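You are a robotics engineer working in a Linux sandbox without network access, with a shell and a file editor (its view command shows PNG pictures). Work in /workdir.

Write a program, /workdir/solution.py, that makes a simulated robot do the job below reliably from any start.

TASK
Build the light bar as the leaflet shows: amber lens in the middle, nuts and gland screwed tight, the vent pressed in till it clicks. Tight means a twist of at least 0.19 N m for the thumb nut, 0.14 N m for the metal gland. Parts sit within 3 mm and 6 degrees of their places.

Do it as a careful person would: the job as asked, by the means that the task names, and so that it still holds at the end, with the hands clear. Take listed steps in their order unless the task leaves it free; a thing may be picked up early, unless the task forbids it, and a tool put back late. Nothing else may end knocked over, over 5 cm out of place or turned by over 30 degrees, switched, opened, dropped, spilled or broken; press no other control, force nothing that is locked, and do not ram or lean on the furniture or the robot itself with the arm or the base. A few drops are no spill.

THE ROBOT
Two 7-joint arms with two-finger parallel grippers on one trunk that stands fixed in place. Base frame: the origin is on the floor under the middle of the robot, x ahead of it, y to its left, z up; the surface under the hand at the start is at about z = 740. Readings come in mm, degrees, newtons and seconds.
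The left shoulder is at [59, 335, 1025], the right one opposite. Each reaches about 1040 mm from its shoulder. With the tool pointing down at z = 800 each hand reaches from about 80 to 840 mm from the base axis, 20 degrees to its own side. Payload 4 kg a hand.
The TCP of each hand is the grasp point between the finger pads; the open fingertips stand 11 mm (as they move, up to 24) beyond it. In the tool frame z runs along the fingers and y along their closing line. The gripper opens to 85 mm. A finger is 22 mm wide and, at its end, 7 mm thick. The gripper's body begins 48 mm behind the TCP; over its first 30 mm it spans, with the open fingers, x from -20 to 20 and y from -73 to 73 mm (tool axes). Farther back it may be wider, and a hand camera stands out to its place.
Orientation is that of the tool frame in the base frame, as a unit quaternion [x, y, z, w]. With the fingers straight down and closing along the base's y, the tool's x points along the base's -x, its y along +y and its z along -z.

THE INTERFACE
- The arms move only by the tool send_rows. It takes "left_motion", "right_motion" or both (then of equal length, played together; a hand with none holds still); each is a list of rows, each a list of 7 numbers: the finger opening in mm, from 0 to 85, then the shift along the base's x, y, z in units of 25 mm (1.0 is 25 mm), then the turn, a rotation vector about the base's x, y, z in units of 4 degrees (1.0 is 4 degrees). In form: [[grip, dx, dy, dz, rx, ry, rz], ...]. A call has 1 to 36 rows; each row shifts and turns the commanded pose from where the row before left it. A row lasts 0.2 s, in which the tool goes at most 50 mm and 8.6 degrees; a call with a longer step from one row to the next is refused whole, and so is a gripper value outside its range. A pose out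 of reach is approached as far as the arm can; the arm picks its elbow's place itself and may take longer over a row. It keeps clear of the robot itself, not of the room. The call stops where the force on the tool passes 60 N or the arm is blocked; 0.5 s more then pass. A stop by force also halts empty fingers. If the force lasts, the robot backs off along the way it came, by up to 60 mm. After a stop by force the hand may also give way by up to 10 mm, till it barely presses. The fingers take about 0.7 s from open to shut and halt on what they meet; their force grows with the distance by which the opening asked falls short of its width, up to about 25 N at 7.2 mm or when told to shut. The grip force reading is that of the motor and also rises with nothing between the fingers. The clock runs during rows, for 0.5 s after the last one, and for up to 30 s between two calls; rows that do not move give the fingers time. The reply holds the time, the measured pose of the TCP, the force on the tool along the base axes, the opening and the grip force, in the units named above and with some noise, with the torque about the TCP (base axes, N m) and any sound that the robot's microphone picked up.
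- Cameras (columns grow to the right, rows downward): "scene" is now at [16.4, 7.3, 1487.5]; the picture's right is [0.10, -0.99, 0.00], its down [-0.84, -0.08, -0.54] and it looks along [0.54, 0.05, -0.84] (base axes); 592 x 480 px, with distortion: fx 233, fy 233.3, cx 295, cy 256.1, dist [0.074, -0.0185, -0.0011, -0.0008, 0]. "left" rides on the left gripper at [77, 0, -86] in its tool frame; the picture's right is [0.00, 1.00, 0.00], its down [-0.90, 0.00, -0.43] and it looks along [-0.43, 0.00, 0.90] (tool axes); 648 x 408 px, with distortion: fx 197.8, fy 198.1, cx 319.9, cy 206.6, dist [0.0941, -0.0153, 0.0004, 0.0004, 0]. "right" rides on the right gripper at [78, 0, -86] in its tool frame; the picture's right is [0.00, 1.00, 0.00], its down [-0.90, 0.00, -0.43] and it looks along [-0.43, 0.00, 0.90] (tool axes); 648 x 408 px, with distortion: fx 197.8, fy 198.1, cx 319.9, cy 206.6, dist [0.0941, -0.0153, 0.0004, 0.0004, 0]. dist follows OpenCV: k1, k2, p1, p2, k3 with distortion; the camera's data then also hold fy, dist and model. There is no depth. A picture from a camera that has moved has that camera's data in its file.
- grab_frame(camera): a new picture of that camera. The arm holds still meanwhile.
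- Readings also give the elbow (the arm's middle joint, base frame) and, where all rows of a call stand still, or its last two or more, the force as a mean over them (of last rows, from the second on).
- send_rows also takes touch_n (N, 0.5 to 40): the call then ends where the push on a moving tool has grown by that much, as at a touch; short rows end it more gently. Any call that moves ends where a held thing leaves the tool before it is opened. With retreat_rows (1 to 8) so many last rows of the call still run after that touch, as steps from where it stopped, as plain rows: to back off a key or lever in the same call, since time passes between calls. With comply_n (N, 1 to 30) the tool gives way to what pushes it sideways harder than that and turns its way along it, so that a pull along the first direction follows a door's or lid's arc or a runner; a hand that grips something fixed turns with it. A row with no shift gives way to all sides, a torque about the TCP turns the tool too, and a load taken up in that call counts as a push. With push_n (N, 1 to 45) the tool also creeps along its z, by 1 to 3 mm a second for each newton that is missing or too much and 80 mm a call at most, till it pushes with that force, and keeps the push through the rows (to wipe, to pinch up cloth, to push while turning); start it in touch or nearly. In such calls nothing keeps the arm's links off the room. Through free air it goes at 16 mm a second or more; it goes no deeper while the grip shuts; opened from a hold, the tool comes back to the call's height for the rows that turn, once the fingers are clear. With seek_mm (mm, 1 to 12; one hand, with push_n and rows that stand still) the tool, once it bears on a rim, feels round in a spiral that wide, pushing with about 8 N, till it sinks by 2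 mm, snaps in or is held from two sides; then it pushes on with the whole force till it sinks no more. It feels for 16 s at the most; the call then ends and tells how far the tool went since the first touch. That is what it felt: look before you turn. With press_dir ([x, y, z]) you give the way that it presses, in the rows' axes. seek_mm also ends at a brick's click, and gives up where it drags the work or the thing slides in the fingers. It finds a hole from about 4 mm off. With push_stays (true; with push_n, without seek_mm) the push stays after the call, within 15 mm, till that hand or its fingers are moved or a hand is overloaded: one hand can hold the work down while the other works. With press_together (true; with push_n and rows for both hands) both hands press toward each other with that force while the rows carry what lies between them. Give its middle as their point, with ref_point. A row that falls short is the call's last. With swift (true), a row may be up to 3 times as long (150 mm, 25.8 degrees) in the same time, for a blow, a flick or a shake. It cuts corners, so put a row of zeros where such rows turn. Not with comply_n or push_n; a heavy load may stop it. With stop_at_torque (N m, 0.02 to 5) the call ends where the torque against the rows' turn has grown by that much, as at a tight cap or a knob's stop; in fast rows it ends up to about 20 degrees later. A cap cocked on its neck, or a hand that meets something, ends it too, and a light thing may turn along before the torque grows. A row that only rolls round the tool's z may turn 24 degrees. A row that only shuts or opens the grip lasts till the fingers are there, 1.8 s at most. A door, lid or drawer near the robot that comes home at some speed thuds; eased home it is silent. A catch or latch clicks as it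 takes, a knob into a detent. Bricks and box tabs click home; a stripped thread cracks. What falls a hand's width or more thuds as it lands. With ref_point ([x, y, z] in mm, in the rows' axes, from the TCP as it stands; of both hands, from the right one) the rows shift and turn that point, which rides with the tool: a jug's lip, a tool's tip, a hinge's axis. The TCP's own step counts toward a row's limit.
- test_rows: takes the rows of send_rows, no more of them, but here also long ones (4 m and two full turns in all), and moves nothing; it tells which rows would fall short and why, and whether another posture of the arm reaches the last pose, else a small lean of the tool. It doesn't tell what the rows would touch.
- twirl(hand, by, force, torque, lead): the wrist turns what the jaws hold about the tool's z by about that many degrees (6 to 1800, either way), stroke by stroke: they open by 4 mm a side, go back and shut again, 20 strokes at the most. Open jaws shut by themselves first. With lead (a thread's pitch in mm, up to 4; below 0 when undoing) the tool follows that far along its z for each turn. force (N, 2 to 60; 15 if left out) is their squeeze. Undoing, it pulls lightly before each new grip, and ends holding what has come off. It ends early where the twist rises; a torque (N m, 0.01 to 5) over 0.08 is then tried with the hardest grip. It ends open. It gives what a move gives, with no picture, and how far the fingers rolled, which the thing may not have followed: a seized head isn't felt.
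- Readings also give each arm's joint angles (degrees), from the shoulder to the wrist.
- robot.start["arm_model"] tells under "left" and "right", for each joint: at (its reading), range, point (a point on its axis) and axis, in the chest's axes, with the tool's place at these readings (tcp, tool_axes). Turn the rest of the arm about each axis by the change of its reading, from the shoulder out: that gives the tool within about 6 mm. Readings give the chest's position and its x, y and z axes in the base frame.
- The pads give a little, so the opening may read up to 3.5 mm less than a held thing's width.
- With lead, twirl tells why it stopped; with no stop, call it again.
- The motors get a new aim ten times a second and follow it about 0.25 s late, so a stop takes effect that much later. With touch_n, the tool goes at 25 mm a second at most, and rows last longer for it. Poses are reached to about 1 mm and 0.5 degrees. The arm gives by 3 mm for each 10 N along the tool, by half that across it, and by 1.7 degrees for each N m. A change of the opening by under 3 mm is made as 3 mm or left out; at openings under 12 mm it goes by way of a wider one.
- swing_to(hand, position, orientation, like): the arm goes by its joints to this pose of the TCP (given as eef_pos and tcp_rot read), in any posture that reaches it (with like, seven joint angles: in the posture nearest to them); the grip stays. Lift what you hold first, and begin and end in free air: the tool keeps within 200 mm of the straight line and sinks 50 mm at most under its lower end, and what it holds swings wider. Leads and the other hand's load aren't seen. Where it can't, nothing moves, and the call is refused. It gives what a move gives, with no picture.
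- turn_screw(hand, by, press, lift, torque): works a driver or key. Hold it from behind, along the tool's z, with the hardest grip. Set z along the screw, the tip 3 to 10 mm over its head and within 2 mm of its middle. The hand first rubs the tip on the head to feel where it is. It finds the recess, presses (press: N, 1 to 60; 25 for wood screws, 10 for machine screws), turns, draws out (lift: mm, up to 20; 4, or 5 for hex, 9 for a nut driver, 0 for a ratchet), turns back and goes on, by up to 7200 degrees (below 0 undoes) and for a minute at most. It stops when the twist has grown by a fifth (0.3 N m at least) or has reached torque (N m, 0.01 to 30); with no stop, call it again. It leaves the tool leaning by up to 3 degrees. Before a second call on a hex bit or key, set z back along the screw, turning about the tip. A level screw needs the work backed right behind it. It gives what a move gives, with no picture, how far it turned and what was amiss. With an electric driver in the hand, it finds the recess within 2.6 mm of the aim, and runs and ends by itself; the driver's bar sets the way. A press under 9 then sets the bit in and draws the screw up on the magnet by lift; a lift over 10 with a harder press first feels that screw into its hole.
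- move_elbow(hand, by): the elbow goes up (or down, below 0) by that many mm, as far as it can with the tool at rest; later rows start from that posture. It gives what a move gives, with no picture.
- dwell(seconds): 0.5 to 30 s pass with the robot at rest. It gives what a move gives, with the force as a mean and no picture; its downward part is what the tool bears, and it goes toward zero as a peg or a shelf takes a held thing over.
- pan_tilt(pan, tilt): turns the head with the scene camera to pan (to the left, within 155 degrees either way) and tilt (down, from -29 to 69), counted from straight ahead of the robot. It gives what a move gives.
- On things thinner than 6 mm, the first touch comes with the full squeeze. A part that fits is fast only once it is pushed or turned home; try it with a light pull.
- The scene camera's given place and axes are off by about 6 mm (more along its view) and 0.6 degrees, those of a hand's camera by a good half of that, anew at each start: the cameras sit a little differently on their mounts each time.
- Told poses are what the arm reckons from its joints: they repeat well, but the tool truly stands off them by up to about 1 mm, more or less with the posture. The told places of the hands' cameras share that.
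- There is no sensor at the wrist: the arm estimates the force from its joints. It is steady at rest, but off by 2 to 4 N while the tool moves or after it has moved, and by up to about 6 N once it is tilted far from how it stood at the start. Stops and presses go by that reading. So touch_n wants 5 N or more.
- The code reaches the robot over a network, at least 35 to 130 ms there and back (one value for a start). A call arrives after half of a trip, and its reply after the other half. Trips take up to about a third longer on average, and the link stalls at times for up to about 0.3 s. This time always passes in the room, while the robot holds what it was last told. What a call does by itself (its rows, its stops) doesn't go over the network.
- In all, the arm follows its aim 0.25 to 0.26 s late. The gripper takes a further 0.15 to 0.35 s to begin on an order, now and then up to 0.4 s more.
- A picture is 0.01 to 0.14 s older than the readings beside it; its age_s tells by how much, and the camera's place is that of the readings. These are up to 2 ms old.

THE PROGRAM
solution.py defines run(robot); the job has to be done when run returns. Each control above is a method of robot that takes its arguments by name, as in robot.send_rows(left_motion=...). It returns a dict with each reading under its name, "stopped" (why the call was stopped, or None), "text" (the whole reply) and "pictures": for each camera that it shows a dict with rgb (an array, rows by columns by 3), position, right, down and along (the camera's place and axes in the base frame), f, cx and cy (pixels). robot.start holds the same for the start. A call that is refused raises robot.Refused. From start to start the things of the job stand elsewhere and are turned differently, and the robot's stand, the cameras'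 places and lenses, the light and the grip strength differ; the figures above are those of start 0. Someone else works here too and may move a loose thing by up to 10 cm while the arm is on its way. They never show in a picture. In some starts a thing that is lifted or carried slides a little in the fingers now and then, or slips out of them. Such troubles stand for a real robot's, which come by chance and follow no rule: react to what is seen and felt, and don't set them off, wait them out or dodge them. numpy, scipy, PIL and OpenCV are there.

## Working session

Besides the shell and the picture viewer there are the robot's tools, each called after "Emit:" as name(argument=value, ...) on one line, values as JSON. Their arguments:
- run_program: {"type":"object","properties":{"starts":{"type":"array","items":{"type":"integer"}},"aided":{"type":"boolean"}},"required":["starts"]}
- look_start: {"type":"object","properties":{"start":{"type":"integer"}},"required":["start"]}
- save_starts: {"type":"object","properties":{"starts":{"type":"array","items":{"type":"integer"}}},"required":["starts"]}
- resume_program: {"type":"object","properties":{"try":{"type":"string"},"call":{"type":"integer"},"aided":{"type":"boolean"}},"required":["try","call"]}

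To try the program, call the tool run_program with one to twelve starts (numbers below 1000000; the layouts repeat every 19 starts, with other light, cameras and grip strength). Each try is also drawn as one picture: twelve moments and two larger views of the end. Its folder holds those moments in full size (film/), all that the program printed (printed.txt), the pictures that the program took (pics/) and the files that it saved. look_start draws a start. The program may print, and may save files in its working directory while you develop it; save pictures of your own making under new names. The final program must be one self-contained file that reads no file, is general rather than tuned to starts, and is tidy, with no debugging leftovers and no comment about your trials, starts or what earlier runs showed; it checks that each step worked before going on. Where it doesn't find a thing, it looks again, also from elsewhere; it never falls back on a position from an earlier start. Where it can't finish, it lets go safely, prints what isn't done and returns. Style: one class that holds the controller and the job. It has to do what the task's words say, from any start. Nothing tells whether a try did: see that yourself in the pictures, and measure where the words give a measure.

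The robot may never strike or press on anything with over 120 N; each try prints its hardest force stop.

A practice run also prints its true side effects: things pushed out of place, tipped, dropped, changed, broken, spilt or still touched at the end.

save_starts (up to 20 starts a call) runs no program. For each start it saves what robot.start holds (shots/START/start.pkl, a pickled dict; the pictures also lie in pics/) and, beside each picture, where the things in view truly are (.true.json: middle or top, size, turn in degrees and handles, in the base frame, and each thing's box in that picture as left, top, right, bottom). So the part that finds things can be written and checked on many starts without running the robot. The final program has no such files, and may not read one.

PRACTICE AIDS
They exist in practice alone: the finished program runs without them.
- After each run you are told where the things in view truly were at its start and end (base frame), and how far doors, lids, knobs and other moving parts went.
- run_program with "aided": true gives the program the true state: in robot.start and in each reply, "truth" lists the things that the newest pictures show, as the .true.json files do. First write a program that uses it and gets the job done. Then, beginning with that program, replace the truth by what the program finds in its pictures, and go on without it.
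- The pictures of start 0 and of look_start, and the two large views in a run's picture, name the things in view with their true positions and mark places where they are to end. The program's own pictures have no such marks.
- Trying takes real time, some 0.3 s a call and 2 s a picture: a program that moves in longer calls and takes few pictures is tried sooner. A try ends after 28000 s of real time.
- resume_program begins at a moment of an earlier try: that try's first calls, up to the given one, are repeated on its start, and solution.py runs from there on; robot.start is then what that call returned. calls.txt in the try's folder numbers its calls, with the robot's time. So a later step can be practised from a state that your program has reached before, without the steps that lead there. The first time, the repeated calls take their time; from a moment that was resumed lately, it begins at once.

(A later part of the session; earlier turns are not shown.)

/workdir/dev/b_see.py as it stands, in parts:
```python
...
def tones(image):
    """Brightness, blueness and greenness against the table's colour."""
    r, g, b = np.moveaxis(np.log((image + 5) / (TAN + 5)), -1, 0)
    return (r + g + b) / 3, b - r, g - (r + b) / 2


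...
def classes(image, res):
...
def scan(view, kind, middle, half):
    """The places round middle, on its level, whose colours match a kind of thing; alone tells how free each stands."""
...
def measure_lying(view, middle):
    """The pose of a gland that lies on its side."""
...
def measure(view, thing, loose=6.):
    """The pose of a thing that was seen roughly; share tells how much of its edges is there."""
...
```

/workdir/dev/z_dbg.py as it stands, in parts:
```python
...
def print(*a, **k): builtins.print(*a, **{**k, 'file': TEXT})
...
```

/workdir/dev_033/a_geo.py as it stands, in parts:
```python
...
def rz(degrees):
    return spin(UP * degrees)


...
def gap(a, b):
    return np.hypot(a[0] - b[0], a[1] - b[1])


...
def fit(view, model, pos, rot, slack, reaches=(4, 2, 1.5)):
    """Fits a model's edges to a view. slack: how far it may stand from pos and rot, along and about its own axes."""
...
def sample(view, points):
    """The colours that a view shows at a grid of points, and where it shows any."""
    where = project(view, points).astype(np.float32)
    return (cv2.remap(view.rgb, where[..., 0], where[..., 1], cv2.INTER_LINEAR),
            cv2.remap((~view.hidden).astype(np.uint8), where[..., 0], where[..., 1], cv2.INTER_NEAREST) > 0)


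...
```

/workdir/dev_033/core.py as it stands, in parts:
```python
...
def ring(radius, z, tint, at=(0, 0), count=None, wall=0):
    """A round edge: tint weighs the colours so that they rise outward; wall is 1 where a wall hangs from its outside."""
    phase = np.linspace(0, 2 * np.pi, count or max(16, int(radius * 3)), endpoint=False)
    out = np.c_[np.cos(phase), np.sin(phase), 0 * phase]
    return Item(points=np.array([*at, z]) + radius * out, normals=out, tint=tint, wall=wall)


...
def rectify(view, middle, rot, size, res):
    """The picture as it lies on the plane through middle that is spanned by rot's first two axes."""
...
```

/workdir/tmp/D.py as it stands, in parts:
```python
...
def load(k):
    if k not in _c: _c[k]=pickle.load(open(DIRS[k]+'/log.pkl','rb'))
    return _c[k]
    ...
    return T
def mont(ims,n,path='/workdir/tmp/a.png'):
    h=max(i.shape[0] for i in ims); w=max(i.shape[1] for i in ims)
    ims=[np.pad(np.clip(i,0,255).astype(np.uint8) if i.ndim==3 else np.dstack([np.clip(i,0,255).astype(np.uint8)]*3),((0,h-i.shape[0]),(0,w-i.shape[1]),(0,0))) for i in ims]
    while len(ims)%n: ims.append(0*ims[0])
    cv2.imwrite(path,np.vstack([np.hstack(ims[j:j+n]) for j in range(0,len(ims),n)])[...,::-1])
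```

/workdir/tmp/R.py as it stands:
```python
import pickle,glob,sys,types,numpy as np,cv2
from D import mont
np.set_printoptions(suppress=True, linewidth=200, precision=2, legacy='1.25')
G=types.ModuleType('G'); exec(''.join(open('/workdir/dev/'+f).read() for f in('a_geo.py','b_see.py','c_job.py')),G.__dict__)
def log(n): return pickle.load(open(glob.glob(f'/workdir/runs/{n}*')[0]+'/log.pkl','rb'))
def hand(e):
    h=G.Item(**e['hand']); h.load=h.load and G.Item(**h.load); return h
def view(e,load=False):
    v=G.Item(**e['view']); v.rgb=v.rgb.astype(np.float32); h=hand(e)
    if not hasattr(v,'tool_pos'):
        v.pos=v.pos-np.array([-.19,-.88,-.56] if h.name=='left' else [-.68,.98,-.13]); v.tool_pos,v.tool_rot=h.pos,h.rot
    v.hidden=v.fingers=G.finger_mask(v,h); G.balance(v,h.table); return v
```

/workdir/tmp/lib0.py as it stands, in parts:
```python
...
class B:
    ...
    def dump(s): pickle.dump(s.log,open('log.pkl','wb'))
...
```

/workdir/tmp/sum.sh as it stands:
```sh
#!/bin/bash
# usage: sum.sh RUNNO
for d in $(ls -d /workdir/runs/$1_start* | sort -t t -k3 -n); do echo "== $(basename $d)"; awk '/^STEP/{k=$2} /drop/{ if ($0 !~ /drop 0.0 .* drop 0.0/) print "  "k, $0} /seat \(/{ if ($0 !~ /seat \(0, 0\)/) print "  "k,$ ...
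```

Emit:
run_program(starts=[0,1,3,6,8,13,14,18], aided=true)

```text
start 0: the program ran to its end; ended at 513 s after 286 calls; force stops 0; side effects: none; picture: runs/035_start0/film.png
truly, at the start (base frame, mm): finned lamp base middle [542.0, 15.0, 759.0], turned -92.0 degrees; potted driver middle [710.0, 231.0, 751.0], turned 23.0 degrees; led module middle [573.0, 434.0, 744.0], turned -170.0 degrees; reflector cup middle [637.0, 341.0, 752.0], turned -138.0 degrees; flood lens middle [558.0, 344.0, 749.0], turned -5.0 degrees; led module middle [475.0, 490.0, 744.0], turned 105.0 degrees; reflector cup middle [445.0, 236.0, 752.0], turned 176.0 degrees; amber lens middle [398.0, 379.0, 749.0], turned -50.0 degrees; led module middle [360.0, 303.0, 744.0], turned -23.0 degrees; reflector cup middle [636.0, 168.0, 752.0], turned -6.0 degrees; flood lens middle [642.0, 231.0, 749.0], turned 12.0 degrees; lamp gasket middle [411.0, -29.0, 754.0], turned -84.0 degrees; lamp hood middle [686.0, -15.0, 761.0], turned -90.0 degrees; thumb nut middle [618.0, -224.0, 749.0], turned -94.0 degrees; thumb nut middle [717.0, -226.0, 749.0], turned -122.0 degrees; thumb nut middle [317.0, -128.0, 749.0], turned 158.0 degrees
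truly, at the end (base frame, mm): finned lamp base middle [542.0, 15.0, 759.0], turned -91.0 degrees; potted driver middle [710.0, 231.0, 751.0], turned 23.0 degrees; led module middle [573.0, 434.0, 744.0], turned -170.0 degrees; reflector cup middle [637.0, 341.0, 752.0], turned -138.0 degrees; flood lens middle [558.0, 344.0, 749.0], turned -5.0 degrees; led module middle [475.0, 490.0, 744.0], turned 105.0 degrees; reflector cup middle [445.0, 236.0, 752.0], turned 176.0 degrees; amber lens middle [398.0, 379.0, 749.0], turned -50.0 degrees; led module middle [360.0, 303.0, 744.0], turned -23.0 degrees; reflector cup middle [636.0, 168.0, 752.0], turned -6.0 degrees; flood lens middle [642.0, 231.0, 749.0], turned 12.0 degrees; lamp gasket middle [543.0, 47.0, 766.0], turned -91.0 degrees; lamp hood middle [543.0, 47.0, 789.0], turned -91.0 degrees; thumb nut middle [618.0, -224.0, 749.0], turned -94.0 degrees; thumb nut middle [717.0, -226.0, 749.0], turned -122.0 degrees; thumb nut middle [317.0, -128.0, 749.0], turned 158.0 degrees
2 setbacks; The light bar is built.

start 1: the program ran to its end; ended at 429 s after 217 calls; force stops 0; side effects: none; picture: runs/035_start1/film.png
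truly, at the start (base frame, mm): finned lamp base middle [514.0, -127.0, 759.0], turned -87.0 degrees; potted driver middle [462.0, 346.0, 751.0], turned 51.0 degrees; led module middle [407.0, 222.0, 744.0], turned -4.0 degrees; reflector cup middle [568.0, 207.0, 752.0], turned 96.0 degrees; flood lens middle [677.0, 226.0, 749.0], turned -121.0 degrees; led module middle [445.0, 126.0, 744.0], turned -180.0 degrees; reflector cup middle [637.0, 41.0, 752.0], turned 87.0 degrees; amber lens middle [495.0, 231.0, 749.0], turned 41.0 degrees; led module middle [364.0, 142.0, 744.0], turned -47.0 degrees; reflector cup middle [345.0, 305.0, 752.0], turned -13.0 degrees; flood lens middle [623.0, 136.0, 749.0], turned 79.0 degrees; lamp gasket middle [389.0, -68.0, 754.0], turned -87.0 degrees; lamp hood middle [646.0, -220.0, 761.0], turned -89.0 degrees; thumb nut middle [382.0, -331.0, 749.0], turned -141.0 degrees; thumb nut middle [486.0, -478.0, 749.0], turned 0.0 degrees; thumb nut middle [393.0, -471.0, 749.0], turned 167.0 degrees
truly, at the end (base frame, mm): finned lamp base middle [514.0, -127.0, 759.0], turned -87.0 degrees; potted driver middle [462.0, 346.0, 751.0], turned 51.0 degrees; led module middle [407.0, 222.0, 744.0], turned -4.0 degrees; reflector cup middle [568.0, 207.0, 752.0], turned 96.0 degrees; flood lens middle [677.0, 226.0, 749.0], turned -121.0 degrees; led module middle [445.0, 126.0, 744.0], turned -180.0 degrees; reflector cup middle [637.0, 41.0, 752.0], turned 87.0 degrees; amber lens middle [495.0, 231.0, 749.0], turned 41.0 degrees; led module middle [364.0, 142.0, 744.0], turned -47.0 degrees; reflector cup middle [351.0, 301.0, 753.0], turned -36.0 degrees; flood lens middle [623.0, 136.0, 749.0], turned 79.0 degrees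; lamp gasket middle [512.0, -96.0, 766.0], turned -87.0 degrees; lamp hood middle [512.0, -96.0, 789.0], turned -87.0 degrees; thumb nut middle [382.0, -331.0, 749.0], turned -141.0 degrees; thumb nut middle [486.0, -478.0, 749.0], turned 0.0 degrees; thumb nut middle [393.0, -471.0, 749.0], turned 167.0 degrees
8 setbacks; Not done: gland, vent

start 3: the program ran to its end; ended at 301 s after 200 calls; force stops 0; side effects: lb gland is still touched; picture: runs/035_start3/film.png
truly, at the start (base frame, mm): finned lamp base middle [631.0, -92.0, 759.0], turned -84.0 degrees; potted driver middle [780.0, 151.0, 751.0], turned 113.0 degrees; led module middle [494.0, 163.0, 744.0], turned 169.0 degrees; reflector cup middle [483.0, 247.0, 752.0], turned -52.0 degrees; flood lens middle [630.0, 280.0, 749.0], turned -140.0 degrees; led module middle [498.0, 343.0, 744.0], turned 79.0 degrees; reflector cup middle [656.0, 383.0, 752.0], turned -68.0 degrees; amber lens middle [811.0, 251.0, 749.0], turned 157.0 degrees; led module middle [485.0, 93.0, 744.0], turned 135.0 degrees; reflector cup middle [631.0, 209.0, 752.0], turned 39.0 degrees; flood lens middle [637.0, 137.0, 749.0], turned -60.0 degrees; lamp gasket middle [492.0, -164.0, 754.0], turned -87.0 degrees; lamp hood middle [775.0, -66.0, 761.0], turned -92.0 degrees; thumb nut middle [445.0, -398.0, 749.0], turned 151.0 degrees; thumb nut middle [749.0, -310.0, 749.0], turned -49.0 degrees; thumb nut middle [495.0, -348.0, 749.0], turned -105.0 degrees
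truly, at the end (base frame, mm): finned lamp base middle [631.0, -92.0, 759.0], turned -84.0 degrees; potted driver middle [780.0, 151.0, 751.0], turned 113.0 degrees; led module middle [494.0, 163.0, 744.0], turned 169.0 degrees; reflector cup middle [483.0, 247.0, 752.0], turned -52.0 degrees; flood lens middle [630.0, 280.0, 749.0], turned -140.0 degrees; led module middle [498.0, 343.0, 744.0], turned 79.0 degrees; reflector cup middle [656.0, 383.0, 752.0], turned -68.0 degrees; amber lens middle [811.0, 251.0, 749.0], turned 157.0 degrees; led module middle [485.0, 93.0, 744.0], turned 135.0 degrees; reflector cup middle [631.0, 209.0, 752.0], turned 39.0 degrees; flood lens middle [637.0, 137.0, 749.0], turned -60.0 degrees; lamp gasket middle [628.0, -61.0, 766.0], turned -83.0 degrees; lamp hood middle [627.0, -60.0, 789.0], turned -84.0 degrees; metal gland middle [488.0, -637.0, 850.0], turned 91.0 degrees
  return _methods._mean(a, axis=axis, dtype=dtype,
  ret = ret.dtype.type(ret / rcount)
0 setbacks; IndexError: index -1 is out of bounds for axis 0 with size 0

start 6: the program ran to its end; ended at 617 s after 416 calls; force stops 0; side effects: lb gland is still touched; picture: runs/035_start6/film.png
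truly, at the start (base frame, mm): finned lamp base middle [637.0, -52.0, 759.0], turned -89.0 degrees; potted driver middle [790.0, 218.0, 751.0], turned -110.0 degrees; led module middle [528.0, 419.0, 744.0], turned 126.0 degrees; reflector cup middle [512.0, 107.0, 752.0], turned -98.0 degrees; flood lens middle [559.0, 207.0, 749.0], turned -96.0 degrees; led module middle [455.0, 342.0, 744.0], turned -129.0 degrees; reflector cup middle [527.0, 320.0, 752.0], turned 40.0 degrees; amber lens middle [694.0, 400.0, 749.0], turned 170.0 degrees; led module middle [683.0, 179.0, 744.0], turned -116.0 degrees; reflector cup middle [716.0, 268.0, 752.0], turned -39.0 degrees; flood lens middle [834.0, 147.0, 749.0], turned -159.0 degrees; lamp gasket middle [504.0, -93.0, 754.0], turned -88.0 degrees; lamp hood middle [799.0, -83.0, 761.0], turned -96.0 degrees; thumb nut middle [536.0, -266.0, 749.0], turned 92.0 degrees; thumb nut middle [500.0, -380.0, 749.0], turned 36.0 degrees; thumb nut middle [419.0, -139.0, 749.0], turned 80.0 degrees
truly, at the end (base frame, mm): finned lamp base middle [637.0, -52.0, 759.0], turned -89.0 degrees; potted driver middle [790.0, 218.0, 751.0], turned -110.0 degrees; led module middle [528.0, 419.0, 744.0], turned 126.0 degrees; reflector cup middle [512.0, 107.0, 752.0], turned -98.0 degrees; flood lens middle [559.0, 207.0, 749.0], turned -96.0 degrees; led module middle [455.0, 342.0, 744.0], turned -129.0 degrees; reflector cup middle [527.0, 320.0, 752.0], turned 40.0 degrees; amber lens middle [694.0, 400.0, 749.0], turned 170.0 degrees; led module middle [683.0, 179.0, 744.0], turned -116.0 degrees; reflector cup middle [716.0, 268.0, 752.0], turned -39.0 degrees; flood lens middle [834.0, 147.0, 749.0], turned -159.0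 degrees; lamp gasket middle [636.0, -20.0, 766.0], turned -90.0 degrees; lamp hood middle [637.0, -20.0, 789.0], turned -89.0 degrees; thumb nut middle [536.0, -266.0, 749.0], turned 92.0 degrees; thumb nut middle [500.0, -380.0, 749.0], turned 36.0 degrees; thumb nut middle [419.0, -139.0, 749.0], turned 80.0 degrees
16 setbacks; Not done: gland, vent

start 8: the program ran to its end; ended at 1453 s after 947 calls; force stops 0; side effects: none; picture: runs/035_start8/film.png
truly, at the start (base frame, mm): finned lamp base middle [600.0, -9.0, 759.0], turned -88.0 degrees; potted driver middle [484.0, 525.0, 751.0], turned 160.0 degrees; led module middle [410.0, 419.0, 744.0], turned 164.0 degrees; reflector cup middle [634.0, 397.0, 752.0], turned 60.0 degrees; flood lens middle [612.0, 497.0, 749.0], turned -99.0 degrees; led module middle [615.0, 269.0, 744.0], turned -18.0 degrees; reflector cup middle [603.0, 333.0, 752.0], turned -105.0 degrees; amber lens middle [491.0, 386.0, 749.0], turned -1.0 degrees; led module middle [476.0, 205.0, 744.0], turned -99.0 degrees; reflector cup middle [781.0, 279.0, 752.0], turned 149.0 degrees; flood lens middle [448.0, 276.0, 749.0], turned -105.0 degrees; lamp gasket middle [482.0, -10.0, 754.0], turned -90.0 degrees; lamp hood middle [707.0, 19.0, 761.0], turned -90.0 degrees; thumb nut middle [456.0, -306.0, 749.0], turned 171.0 degrees; thumb nut middle [708.0, -192.0, 749.0], turned -127.0 degrees; thumb nut middle [377.0, -38.0, 749.0], turned 82.0 degrees
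truly, at the end (base frame, mm): finned lamp base middle [600.0, -10.0, 759.0], turned -88.0 degrees; potted driver middle [484.0, 525.0, 751.0], turned 160.0 degrees; led module middle [410.0, 419.0, 744.0], turned 164.0 degrees; reflector cup middle [634.0, 397.0, 752.0], turned 60.0 degrees; flood lens middle [612.0, 497.0, 749.0], turned -99.0 degrees; led module middle [615.0, 269.0, 744.0], turned -18.0 degrees; reflector cup middle [603.0, 333.0, 752.0], turned -105.0 degrees; amber lens middle [491.0, 386.0, 749.0], turned -1.0 degrees; led module middle [476.0, 205.0, 744.0], turned -99.0 degrees; reflector cup middle [781.0, 279.0, 752.0], turned 149.0 degrees; flood lens middle [448.0, 276.0, 749.0], turned -105.0 degrees; lamp gasket middle [600.0, 21.0, 766.0], turned -88.0 degrees; lamp hood middle [599.0, 21.0, 789.0], turned -88.0 degrees; thumb nut middle [456.0, -306.0, 749.0], turned 171.0 degrees; thumb nut middle [708.0, -192.0, 749.0], turned -127.0 degrees; thumb nut middle [377.0, -38.0, 749.0], turned 82.0 degrees
10 setbacks; Not done: gland, vent

start 13: the program ran to its end; ended at 441 s after 242 calls; force stops 0; side effects: none; picture: runs/035_start13/film.png
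truly, at the start (base frame, mm): finned lamp base middle [581.0, 4.0, 759.0], turned -95.0 degrees; potted driver middle [428.0, 304.0, 751.0], turned 154.0 degrees; led module middle [653.0, 390.0, 744.0], turned 22.0 degrees; reflector cup middle [465.0, 471.0, 752.0], turned -141.0 degrees; flood lens middle [602.0, 327.0, 749.0], turned 10.0 degrees; led module middle [427.0, 233.0, 744.0], turned 57.0 degrees; reflector cup middle [688.0, 181.0, 752.0], turned -113.0 degrees; amber lens middle [722.0, 317.0, 749.0], turned -135.0 degrees; led module middle [414.0, 389.0, 744.0], turned -32.0 degrees; reflector cup middle [499.0, 276.0, 752.0], turned 162.0 degrees; flood lens middle [582.0, 241.0, 749.0], turned -112.0 degrees; lamp gasket middle [449.0, 23.0, 754.0], turned -91.0 degrees; lamp hood middle [759.0, -5.0, 761.0], turned -89.0 degrees; thumb nut middle [672.0, -333.0, 749.0], turned -117.0 degrees; thumb nut middle [535.0, -318.0, 749.0], turned -57.0 degrees; thumb nut middle [492.0, -241.0, 749.0], turned -59.0 degrees
truly, at the end (base frame, mm): finned lamp base middle [581.0, 4.0, 759.0], turned -95.0 degrees; potted driver middle [428.0, 304.0, 751.0], turned 154.0 degrees; led module middle [653.0, 390.0, 744.0], turned 22.0 degrees; reflector cup middle [465.0, 471.0, 752.0], turned -141.0 degrees; flood lens middle [602.0, 327.0, 749.0], turned 10.0 degrees; led module middle [427.0, 233.0, 744.0], turned 57.0 degrees; reflector cup middle [688.0, 181.0, 752.0], turned -113.0 degrees; amber lens middle [722.0, 317.0, 749.0], turned -135.0 degrees; led module middle [414.0, 389.0, 744.0], turned -32.0 degrees; reflector cup middle [499.0, 276.0, 752.0], turned 162.0 degrees; flood lens middle [582.0, 241.0, 749.0], turned -112.0 degrees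; lamp gasket middle [583.0, 35.0, 766.0], turned -94.0 degrees; lamp hood middle [583.0, 35.0, 789.0], turned -94.0 degrees; thumb nut middle [672.0, -333.0, 749.0], turned -117.0 degrees; thumb nut middle [535.0, -318.0, 749.0], turned -57.0 degrees; thumb nut middle [492.0, -241.0, 749.0], turned -59.0 degrees
8 setbacks; Not done: gland, vent

start 14: the program ran to its end; ended at 1306 s after 839 calls; force stops 0; side effects: none; picture: runs/035_start14/film.png
truly, at the start (base frame, mm): finned lamp base middle [659.0, -82.0, 759.0], turned -86.0 degrees; potted driver middle [771.0, 324.0, 751.0], turned -16.0 degrees; led module middle [489.0, 291.0, 744.0], turned 84.0 degrees; reflector cup middle [455.0, 403.0, 752.0], turned 119.0 degrees; flood lens middle [561.0, 333.0, 749.0], turned -146.0 degrees; led module middle [443.0, 171.0, 744.0], turned 4.0 degrees; reflector cup middle [519.0, 450.0, 752.0], turned -89.0 degrees; amber lens middle [644.0, 372.0, 749.0], turned -93.0 degrees; led module middle [512.0, 133.0, 744.0], turned -155.0 degrees; reflector cup middle [550.0, 253.0, 752.0], turned 105.0 degrees; flood lens middle [596.0, 138.0, 749.0], turned -68.0 degrees; lamp gasket middle [489.0, -52.0, 754.0], turned -95.0 degrees; lamp hood middle [804.0, 104.0, 761.0], turned -93.0 degrees; thumb nut middle [480.0, -357.0, 749.0], turned -138.0 degrees; thumb nut middle [811.0, -292.0, 749.0], turned 103.0 degrees; thumb nut middle [752.0, -146.0, 749.0], turned -79.0 degrees
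truly, at the end (base frame, mm): finned lamp base middle [659.0, -82.0, 759.0], turned -86.0 degrees; potted driver middle [771.0, 324.0, 751.0], turned -16.0 degrees; led module middle [489.0, 291.0, 744.0], turned 84.0 degrees; reflector cup middle [454.0, 405.0, 753.0], turned 108.0 degrees; flood lens middle [561.0, 333.0, 749.0], turned -146.0 degrees; led module middle [443.0, 171.0, 744.0], turned 4.0 degrees; reflector cup middle [519.0, 450.0, 752.0], turned -89.0 degrees; amber lens middle [644.0, 372.0, 749.0], turned -93.0 degrees; led module middle [512.0, 133.0, 744.0], turned -155.0 degrees; reflector cup middle [550.0, 253.0, 752.0], turned 105.0 degrees; flood lens middle [596.0, 138.0, 749.0], turned -68.0 degrees; lamp gasket middle [656.0, -51.0, 766.0], turned -86.0 degrees; lamp hood middle [657.0, -51.0, 789.0], turned -86.0 degrees; thumb nut middle [480.0, -357.0, 749.0], turned -138.0 degrees; thumb nut middle [811.0, -292.0, 749.0], turned 103.0 degrees; thumb nut middle [752.0, -146.0, 749.0], turned -79.0 degrees
8 setbacks; Not done: gland, vent

start 18: the program ran to its end; ended at 2914 s after 1863 calls; force stops 0; side effects: none; picture: runs/035_start18/film.png
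truly, at the start (base frame, mm): finned lamp base middle [598.0, -37.0, 759.0], turned -90.0 degrees; potted driver middle [555.0, 462.0, 751.0], turned 86.0 degrees; led module middle [439.0, 332.0, 744.0], turned 138.0 degrees; reflector cup middle [353.0, 240.0, 752.0], turned -117.0 degrees; flood lens middle [592.0, 379.0, 749.0], turned 29.0 degrees; led module middle [494.0, 242.0, 744.0], turned -87.0 degrees; reflector cup middle [604.0, 266.0, 752.0], turned 174.0 degrees; amber lens middle [676.0, 278.0, 749.0], turned 75.0 degrees; led module middle [679.0, 185.0, 744.0], turned 107.0 degrees; reflector cup middle [518.0, 335.0, 752.0], turned -10.0 degrees; flood lens middle [403.0, 166.0, 749.0], turned -78.0 degrees; lamp gasket middle [475.0, -65.0, 754.0], turned -85.0 degrees; lamp hood middle [732.0, -124.0, 761.0], turned -87.0 degrees; thumb nut middle [645.0, -457.0, 749.0], turned -96.0 degrees; thumb nut middle [431.0, -261.0, 749.0], turned 88.0 degrees; thumb nut middle [693.0, -450.0, 749.0], turned 104.0 degrees
truly, at the end (base frame, mm): finned lamp base middle [598.0, -37.0, 759.0], turned -90.0 degrees; potted driver middle [555.0, 462.0, 751.0], turned 86.0 degrees; led module middle [439.0, 332.0, 744.0], turned 138.0 degrees; reflector cup middle [353.0, 240.0, 752.0], turned -117.0 degrees; flood lens middle [592.0, 379.0, 749.0], turned 29.0 degrees; led module middle [494.0, 242.0, 744.0], turned -87.0 degrees; reflector cup middle [604.0, 266.0, 752.0], turned 174.0 degrees; amber lens middle [676.0, 278.0, 749.0], turned 75.0 degrees; led module middle [679.0, 185.0, 744.0], turned 107.0 degrees; reflector cup middle [518.0, 335.0, 752.0], turned -10.0 degrees; flood lens middle [403.0, 166.0, 749.0], turned -78.0 degrees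; lamp gasket middle [598.0, -6.0, 766.0], turned -90.0 degrees; lamp hood middle [598.0, -6.0, 789.0], turned -91.0 degrees; thumb nut middle [645.0, -457.0, 749.0], turned -96.0 degrees; thumb nut middle [431.0, -261.0, 749.0], turned 88.0 degrees; thumb nut middle [693.0, -450.0, 749.0], turned 104.0 degrees
8 setbacks; Not done: gland, vent
```

```bash
cd /workdir; tmp/sum.sh 035 170
```

```text
== 035_start0
      2  gland ! the gland is not where it was seen
 gland unflip right [54.3, 57.1, 64.1, 86.4, 126.7, -70.5, -73.7]
 vent heard: snap
 vent [54 final]FINAL 508 []
== 035_start1
      5  gland ! the left hand was stopped: stopped in row 1 (left hand): the force on the tool changed by as much as was asked; the commanded pose now lies on the row's line, as
 gland short [316.5 312.4 825.4] [318.24 312.89 798.8 ] [67.2, 66.4, -38.5, 53.9, 68.0, 77.5, 71.3]
 gland ! the right hand fell short
 gland ! the right hand was stopped: stopped in row 1 (right hand): the force on the tool changed by as much as was asked; the commanded pose now lies on the row's line, 
 gland ! the left hand was stopped: stopped in row 1 (left hand): the force on the tool changed by as much as was asked; the commanded pose now lies on the row's line, as
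 gland Not done: gland, vent
== 035_start3
 hood unflip right [-169.6, -67.7, -101.5, 107.6, -101.2, 61.8, 74.1]
 gland IndexError: index -1 is out of bounds for axis 0 with size 0
== 035_start6
 hood unflip right [-168.6, -60.4, -121.2, 116.3, -132.8, 44.1, 103.5]
 gland unflip right [-56.2, 59.0, 19.0, 124.7, -111.8, 76.1, 175.6]
     16  gland ! the gland is not between the fingers
 gland Not done: gland, vent
== 035_start8
 gland [52 take:held] heard: thud
 gland ! the right hand was stopped: stopped in row 35 (right hand): the held thing left the tool; the commanded pose is now the measured one
 gland unflip right [-49.5, 62.6, -55.5, 83.9, -113.3, -51.8, 135.4]
 gland unflip right [7.9, 58.0, 39.9, 69.4, 143.0, -64.9, -116.3]
 gland ! the gland could not be taken
 gland unflip right [-63.9, 63.1, -68.4, 95.8, -116.5, -68.0, 158.7]
 gland ! the gland could not be taken
 gland [106 take:held] heard: thud
 gland ! the right hand was stopped: stopped in row 16 (right hand): the held thing left the tool; the commanded pose is now the measured one
      6  gland ! the lying is not between the fingers
 gland Not done: gland, vent
== 035_start13
      8  gland ! the left hand was stopped: stopped in row 1 (left hand): the force on the tool changed by as much as was asked; the commanded pose now lies on the row's line, as
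 gland Not done: gland, vent
== 035_start14
 gland ! the gland could not be taken
 gland unflip right [-59.5, 63.3, -57.8, 78.0, -125.7, -68.1, 116.2]
 gland unflip right [-63.0, 60.8, -64.6, 95.4, -120.3, -65.3, 160.9]
      3  gland ! the gland could not be taken
      4  gland ! the left hand was stopped: stopped in row 1 (left hand): the force on the tool changed by as much as was asked; the commanded pose now lies on the row's line, as
 gland Not done: gland, vent
== 035_start18
 gland unflip right [24.3, 72.9, 52.9, 127.3, -174.3, 56.8, 119.6]
 gland ! the gland could not be taken
 gland unflip right [-52.0, 65.1, -73.4, 100.1, -112.9, -70.8, 169.4]
 gland unflip right [-66.5, 57.5, -4.3, 113.1, 100.4, -57.9, -11.7]
 gland unflip right [-57.4, 59.4, -61.2, 93.5, -122.7, -63.5, 160.1]
 gland ! the gland could not be taken
 gland unflip right [-64.3, 60.1, -67.2, 102.6, -117.0, -64.3, 154.1]
 gland unflip right [-47.4, 59.7, -65.9, 101.1, -118.3, -63.7, 169.5]
 gland unflip right [5.4, 47.5, 52.2, 105.0, 132.5, -52.5, -110.4]
 gland ! the gland could not be taken
 gland unflip right [7.2, 53.0, 63.9, 106.8, 123.7, -59.4, -158.5]
 gland ! it found no way there; nothing moved
 gland unflip right [23.2, 39.4, 95.5, 102.1, 140.7, -84.0, -161.1]
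 gland unflip right [-50.0, 56.0, -58.6, 98.8, -124.5, -59.2, 90.7]
 gland unflip right [-64.4, 60.7, -63.5, 93.5, -120.6, -65.0, 104.8]
 gland unflip right [-45.9, 51.0, -49.0, 99.1, -132.5, -52.9, 96.6]
 gland ! the gland could not be taken
 gland unflip right [-59.8, 54.6, -52.0, 93.7, -130.0, -57.3, 110.8]
 gland unflip right [-60.4, 54.7, -49.7, 90.5, -132.5, -58.2, 115.9]
 gland unflip right [-55.2, 50.4, -41.9, 93.7, -139.3, -52.1, 117.6]
 gland ! the gland could not be taken
 gland unflip right [-63.7, 53.2, -50.5, 95.2, -131.5, -55.7, 115.2]
 gland unflip right [-55.8, 50.8, -43.1, 93.9, -137.9, -52.6, 116.5]
 gland unflip right [-46.4, 51.8, -50.5, 99.0, -131.1, -54.0, 95.5]
 gland unflip right [-76.1, 66.7, -71.8, 92.4, -113.9, -72.3, 171.6]
 gland unflip right [-84.6, 63.4, -29.6, 108.4, 120.4, -38.9, -26.3]
 gland ! the gland could not be taken
 gland unflip right [-56.5, 51.1, -44.7, 93.8, -136.8, -53.6, 115.5]
 gland short [ 578.7 -539.8 870.1] [ 586.64 -542.94 798.64] [-28.7, 74.4, -52.7, 26.2, -132.3, -117.3, 175.4]
 gland ! the right hand fell short
 gland unflip right [-28.7, 74.4, -52.7, 26.2, -132.3, -117.3, 175.4]
 gland Not done: gland, vent
```

```bash
cd /workdir && for s in 0 14; do echo == $s; sed -n '/STEP gland/,$p' runs/035_start$s/dev.txt | grep -v "^   no:" | sed 's/array//g' | tr -s ' ' | cut -c1-190 | head -52; done;  echo == 13; sed -n '/STEP gland/,$p' runs/035_start13/dev.txt | grep -v "^   no:" | sed 's/array//g' | tr -s ' ' | cut -c1-250 | head -6
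```

```text
== 0
STEP gland [146.7 20.1] 235
 [36 inspect] inspect right gland [ 620. -237. 739.] []
Setback: the gland is not where it was seen
 [37 inspect] inspect left gland [446. 232. 739.] []
Setback: the gland is not where it was seen
 [38 inspect] inspect right gland [ 453. -244. 739.] [('lying', ([ 448.2, -248.6, 738.7]), 236.0, 1.2), ('lying', ([ 448.3, -248.6, 738.7]), 236.0, 1.11)]
 grasp right -124 z [ 0.28 0.41 -0.87] True 14.9
 hover [0. 0. 0.] 0.0 1.11
 took lying err [ 0.3 -0.6 -0.1] width 23.7
 [39 take:held] [40 set_aside] aside [ 680. -320. 739.] 0.0 0
 set down at [0.5 0.2 2.4]
 [41 inspect] inspect right gland [ 680. -320. 739.] [('gland', ([ 680.4, -319.9, 738.7]), -0.0, 1.0), ('lying', ([ 619.2, -227.6, 738.7]), 116.0, 0.89)]
 grasp right 0 z [ 0. 0. -1.] True 1.1
 [42 take:hover] hover [-0.5 0.4 0. ] -0.0 1.0
 took gland err [ 0.2 -0.3 -0.2] width 23.7
 [43 take:held] [44 locate] base right [541.5 14.3 739. ] -91.52 0.89 194
 drop 0.0 [45 place] drop 0.0
 seat (0, 0) -0.4 err [-0. 0.5 -0.4] [-0. -0.2 0.1] 9.7
 unflip right [54.3, 57.1, 64.1, 86.4, 126.7, -70.5, -73.7]
 unflipped [ 380.2 -539.9 999.5] [-26.1, 13.0, 9.1, 100.7, -2.2, 66.6, 35.7]
 [46 place] confirm [-0.5 -0.2] 1.0 change 1.0
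 [47 locate] base right [541.1 14.6 738.8] -91.4 0.85 186
 twirl 416 [ 0.4 0.3 -1. ] 34.7 ['fingers rolled: 120.0', 'strokes: 2']
 twirl 436 [0.5 0.1 0. ] 34.7 ['fingers rolled: 88.0', 'strokes: 3', 'stopped: the twist at the wrist rose to the torque asked for']
 twirl 450 [-0.3 0.4 0.2] 35.2 ['fingers rolled: 2.0', 'strokes: 2', 'stopped: the twist at the wrist rose to the torque asked for']
STEP vent [146.7 -21.9] 450
 [48 inspect] inspect right vent [ 495. -242. 739.] [('vent', ([ 497.4, -239.6, 738.7]), -0.0, 1.0)]
 grasp right 15 z [ 0. 0. -1.] True 0.5
 [49 take:hover] hover [ 0.9 1. -0. ] 0.0 1.0
 took vent err [-0.4 0.4 -0.3] width 17.6
 [50 take:held] [51 locate] base right [541.1 14.5 738.8] -91.46 0.8 174
 drop 0.0 [52 place] drop 0.0
 seat (0, 0) 0.9 err [0.3 0.4 0.9] [-0.1 -0.1 -0. ] 4.3
 [53 place] confirm [0. 0.9] 1.0 change 1.02
 press 7.5 [-0.3 0.2 7.3] -0.1
 press 6.0 [-0.3 -0.1 6.5] -0.8
 press 4.5 [-0.4 0.2 4.3] -0.1
 press 3.0 [-0.3 0.1 3.2] -0.8
 press 1.5 [-0.2 0.2 1.2] 0.3
 press 0.0 [0. 0.2 0.7] 1.4
 press -1.5 [0. 0. 0.6] 4.2
 press -3.0 [0.4 0.3 0.5] 6.2
 press -4.5 [0.5 0.3 0.4] 9.3
 press -6.0 [0.6 0.6 0.6] 11.3
 heard: snap
 press -7.5 [ 0.3 0.3 -0.4] 13.4
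 [54 final]FINAL 508 []
The light bar is built.
== 14
STEP gland [146.7 20.1] 271
 [40 inspect] inspect right gland [ 456. -270. 740.] [('lying', ([ 462.6, -271.1, 739.7]), 0.0, 1.17)]
 grasp right 0 z [-0.5 0. -0.87] True 9.1
 hover [0. 0. 0.] 0.0 1.17
 took lying err [ 0.3 0.2 -0.2] width 23.5
 [41 take:held] [42 set_aside] aside [ 656. -488. 740.] 0.0 0
 set down at [0.5 0. 1. ]
 [43 inspect] inspect right gland [ 656. -488. 740.] [('lying', ([ 657.7, -492.5, 739.7]), 100.0, 0.99)]
 grasp right 100 z [ 0.09 -0.49 -0.87] True 10.7
 hover [0. 0. 0.] 0.0 0.99
 took lying err [ 0.2 0.8 -0. ] width 23.5
 [44 take:held] [45 set_aside] aside [ 632. -608. 740.] 330.0 -30
 set down at [-0.2 -0.2 -8.1]
 [46 inspect] inspect right gland [ 632. -608. 740.] [('lying', ([ 627.1, -607.2, 739.7]), 148.0, 1.3), ('lying', ([ 627. , -607. , 739.7]), 148.0, 1.17)]
 grasp right -32 z [ 0. 0. -1.] False 16.1
 hover [0. 0. 0.] 0.0 1.3
 took lying err [0.4 0.1 0.5] width 22.8
 [47 take:held] [48 set_aside] aside [ 488. -560. 740.] 180.0 0
 set down at [ 0.5 -0.1 0.1]
 [49 inspect] inspect right lying [ 488. -560. 740.] [('lying', ([ 488. , -560.5, 739.7]), 180.0, 1.28), ('lying', ([ 488.2, -560.2, 739.7]), 180.0, 0.96)]
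 grasp right 180 z [ 0.5 -0. -0.87] True 11.3
 hover [0. 0. 0.] 0.0 0.96
 took lying err [-0.3 0.8 -0.3] width 23.3
 [50 take:held] [51 set_aside] aside [ 656. -488. 740.] 0.0 0
 set down at [0.2 0.1 1.7]
 [52 inspect] inspect right gland [ 656. -488. 740.] [('lying', ([ 659. , -491.1, 739.7]), 112.0, 0.98)]
 grasp right 112 z [ 0.19 -0.46 -0.87] True 10.9
 hover [0. 0. 0.] 0.0 0.98
 took lying err [-0.3 0.4 -0.4] width 23.5
 [53 take:held] [54 set_aside] aside [ 632. -608. 740.] 330.0 -30
 set down at [-0.1 -0.6 -7.1]
 [55 inspect] inspect right gland [ 632. -608. 740.] [('lying', ([ 626.3, -608.4, 739.7]), 152.0, 1.41), ('lying', ([ 626.4, -608.2, 739.7]), 152.0, 1.39)]
 grasp right -28 z [ 0. 0. -1.] False 16.0
 hover [0. 0. 0.] 0.0 1.39
 took lying err [0.4 0.4 0.8] width 23.3
 [56 take:held] [57 set_aside] aside [ 608. -488. 740.] 120.0 -60
 set down at [-0. -0.3 0.1]
 [58 inspect] inspect right lying [ 608. -488. 740.] [('lying', ([ 608. , -488.6, 739.7]), 120.0, 1.49), ('lying', ([ 607.9, -488.7, 739.7]), 120.0, 1.49)]
 grasp right 120 z [ 0.25 -0.43 -0.87] True 11.0
 hover [0. 0. 0.] 0.0 1.49
 took lying err [ 0.3 -0.1 0.2] width 23.3
 [59 take:held] [60 set_aside] aside [ 632. -608. 740.] 330.0 -30
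 set down at [0.5 0.2 1. ]
 [61 inspect] inspect right gland [ 632. -608. 740.] [('lying', ([ 633.2, -612.7, 739.7]), 88.0, 0.92)]
 grasp right 88 z [-0.02 -0.5 -0.87] True 10.6
 hover [0. 0. 0.] 0.0 0.92
 took lying err [0.2 0.4 0. ] width 22.8
 [62 take:held] [63 set_aside] aside [ 680. -488. 740.] 0.0 0
 set down at [ 0.4 0.1 -8.1]
Setback: the gland could not be taken
 [64 inspect] inspect right gland [ 680. -488. 740.] [('lying', ([ 675.5, -488.5, 739.7]), 180.0, 1.23), ('lying', ([ 680. , -488.6, 739.7]), 156.0, 1.05)]
 grasp right -24 z [ 0. 0. -1.] False 16.2
== 13
STEP gland [146.7 20.1] 272
 [41 inspect] inspect left gland [514. 272. 740.] [('lying', ([442.4, 293.8, 739.6]), 108.0, 1.23), ('lying', ([423.2, 231.4, 739.6]), 108.0, 1.42), ('lying', ([431.4, 249.7, 739.6]), 184.0, 1.5)]
 [42 inspect] inspect left lying [442. 294. 740.] [('lying', ([413.3, 298.2, 739.6]), 84.0, 1.35), ('lying', ([491.8, 279.4, 739.6]), 220.0, 0.74)]
 [43 inspect] inspect left lying [413. 298. 740.] [('lying', ([412.3, 298.6, 739.6]), 76.0, 1.26), ('lying', ([495.5, 265.2, 739.6]), 20.0, 1.22), ('lying', ([421.3, 252. , 739.6]), 48.0, 1.9), ('lying', ([426.1, 252.4, 739.6]), 140.0, 1.8)]
 grasp left -104 z [-0.12 -0.49 -0.87] False 100.0
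 hover [0. 0. 0.] 0.0 1.26
```

```bash
cd /workdir && cat > tmp/t30.py <<'E'
import sys,re; sys.path.insert(0,'/workdir/tmp')
from R import *
ims=[]
for s in (0,3,6,8,14,18):
    r=f'035_start{s}'; L=pickle.load(open(f'/workdir/runs/{r}/log.pkl','rb'))
    n=0
    for i,e in enumerate(L):
        if e['kind']=='gland' and e['tag']=='inspect' and L[i-1]['tag']=='set_aside' and n<8:
            v=view(e); mid=v.pos*G.FLAT+G.UP*e['hand']['table']
            im,_,_=G.rectify(v,mid+G.UP*25,(32,32),.3)
            f=G.scan(v,'gland',mid,40)
            t=[(x['centre'],x['tilt']) for x in e['truth'] or [] if 'gland' in x['name']]
            txt='-'
            if f:
                st=G.measure(v,f[0]); bore=G.sample(v, st.pos + np.array([[(x, y, 32) for x in (-1.5, 0, 1.5)] for y in (-1.5, 0, 1.5)]))[0]
                txt=f'{st.share:.2f} {G.tones(bore)[0].max():.2f}'
            im=np.ascontiguousarray(np.clip(im,0,255).astype(np.uint8)[...,::-1])
            cv2.putText(im,f'{s}/{i} {txt}',(3,14),0,.5,(0,0,255),1); cv2.putText(im,str(t[0][1]) if t else '?',(3,30),0,.5,(255,0,0),1)
            ims.append(im); n+=1
while len(ims)%8: ims.append(0*ims[0])
cv2.imwrite('/workdir/tmp/a.png',np.vstack([np.hstack(ims[j:j+8]) for j in range(0,len(ims),8)]))
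E
python3 tmp/t30.py
```

```text
(no output)
```

View /workdir/tmp/a.png

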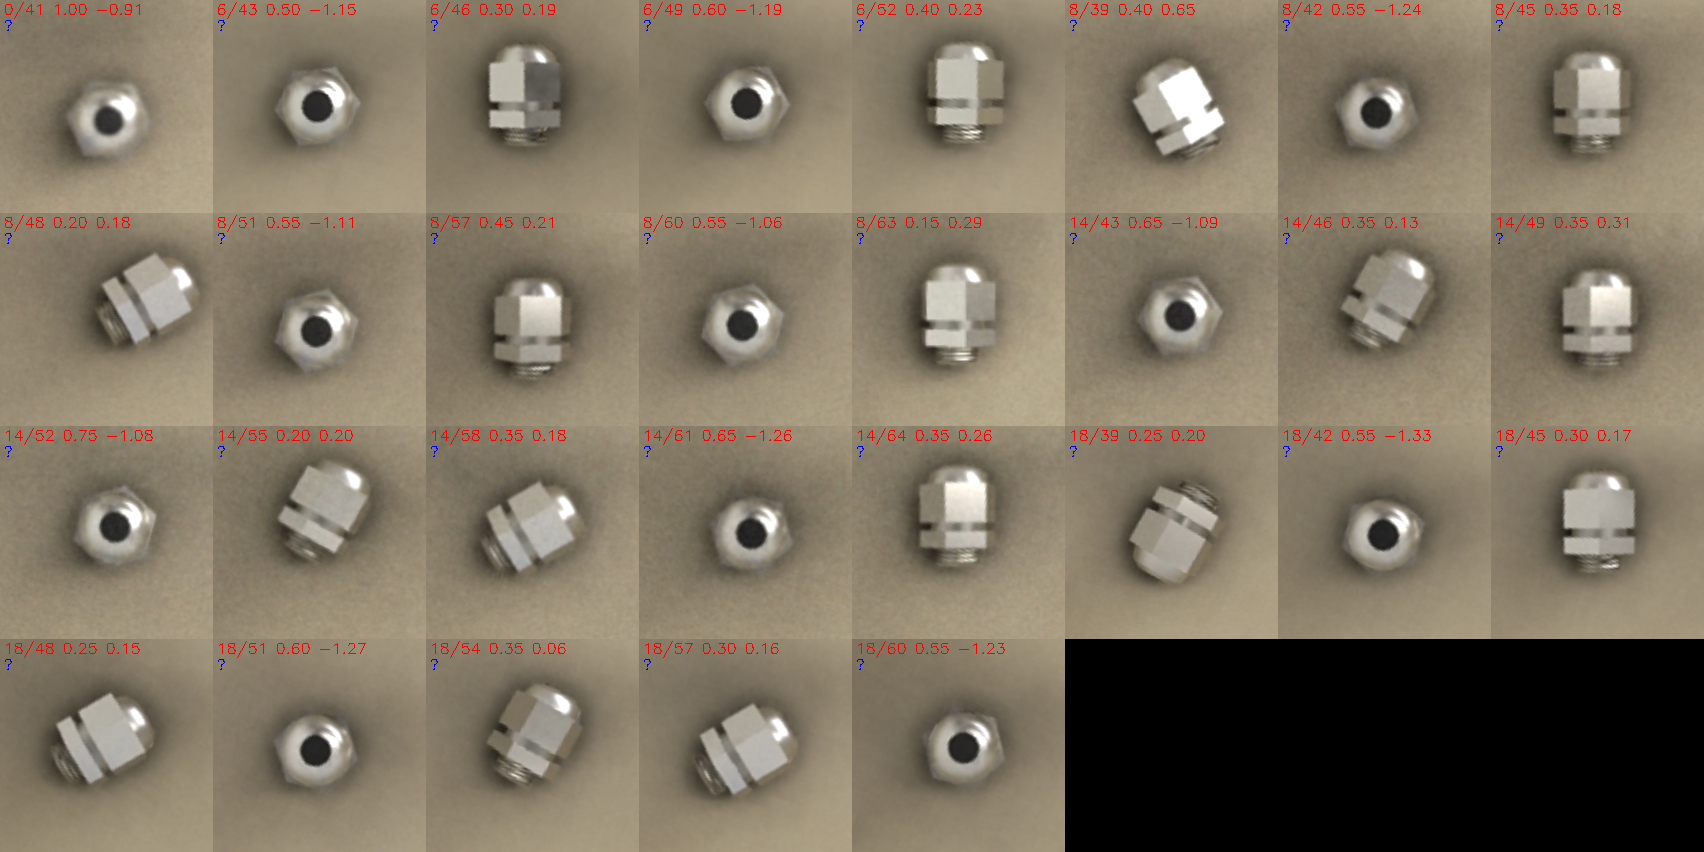

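```bash
cd /workdir && cat > tmp/t31.py <<'E'
import sys,re; sys.path.insert(0,'/workdir/tmp')
from R import *
rows=[]
for r in ['033_start0','033_start1']+[f'035_start{s}' for s in (0,1,3,6,8,13,14,18)]:
    L=pickle.load(open(f'/workdir/runs/{r}/log.pkl','rb')); n=0; seen=[]
    for i,e in enumerate(L):
        if e['kind']=='gland' and e['tag']=='inspect' and n<14:
            if any(np.linalg.norm(e['hand']['pos']-p)<4 for p in seen): continue
            seen.append(e['hand']['pos'])
            n+=1
            v=view(e); mid=v.pos*G.FLAT+G.UP*e['hand']['table']
            for f in G.scan(v,'gland',mid,130):
                st=G.measure(v,f); bore=G.tones(G.sample(v, st.pos + np.array([[(x, y, 32) for x in (-1.5, 0, 1.5)] for y in (-1.5, 0, 1.5)]))[0])[0].max()
                sh=[round(G.fit(v,[G.ring(R,32,G.LIGHT)],st.pos,np.eye(3),(3,3,0,0,0,0),(2,1.5)).share,2) for R in (4,4.25,4.5,4.75)] if bore<-.45 else None
                m=G.measure_lying(v,f.pos)
                x,y=np.mgrid[-32:33,-32:33]*1.
                im,ok=G.sample(v,m.pos+np.stack([x,y,14+0*x],-1)@G.rz(m.yaw).T); c=G.classes(im,1.)
                d=np.hypot(np.maximum(abs(x)-4,0),y)
                out=(d>19)&(d<27); ins=d<10
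                rows.append((r,i,m.pos[:2].round(),round(G.gap(m.pos,v.pos)),round(m.share,2),round(float((c['table']&ok)[out].mean()),2),round(float(np.median(G.tones(im)[0][ins])),2),round(float(c['busy'][ins].mean()),2),round(float(np.median(G.tones(im)[1][ins])),2),round(float(bore),2),sh,np.clip(im,0,255).astype(np.uint8)))
pickle.dump(rows,open('/workdir/tmp/rows.pkl','wb'))
rows.sort(key=lambda r:-r[5])
ims=[]
for r in rows[:140]:
    im=np.ascontiguousarray(cv2.resize(r[-1],(117,117))[...,::-1]); cv2.putText(im,f'{r[5]} {r[4]} {r[3]}',(1,10),0,.38,(0,0,255),1); cv2.putText(im,f'{r[6]} {r[7]} {r[8]}',(1,113),0,.38,(255,0,0),1); ims.append(im)
while len(ims)%14: ims.append(0*ims[0])
cv2.imwrite('/workdir/tmp/a.png',np.vstack([np.hstack(ims[j:j+14]) for j in range(0,len(ims),14)]))
print(len(rows)); print([(r[9],r[10]) for r in rows if r[10] and r[5]>.6][:14])
E
python3 tmp/t31.py
```

```text
109
[(-0.91, [1.0, 1.0, 0.65, 0.45]), (-0.46, [0.1, 0.05, 0.05, 0.0]), (-1.15, [0.5, 1.0, 1.0, 0.9]), (-1.19, [0.55, 1.0, 1.0, 0.85]), (-1.24, [0.55, 1.0, 1.0, 0.65]), (-1.11, [0.55, 1.0, 1.0, 0.6]), (-1.24, [0.55, 1.0, 1.0, 0.5]), (-1.09, [0.65, 1.0, 1.0, 0.7]), (-1.19, [0.9, 1.0, 1.0, 0.5]), (-1.21, [0.85, 1.0, 1.0, 0.55]), (-1.33, [0.55, 1.0, 1.0, 0.9]), (-1.27, [0.6, 1.0, 1.0, 0.75]), (-1.23, [0.6, 1.0, 1.0, 0.75]), (-1.26, [0.55, 1.0, 1.0, 0.9])]
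```

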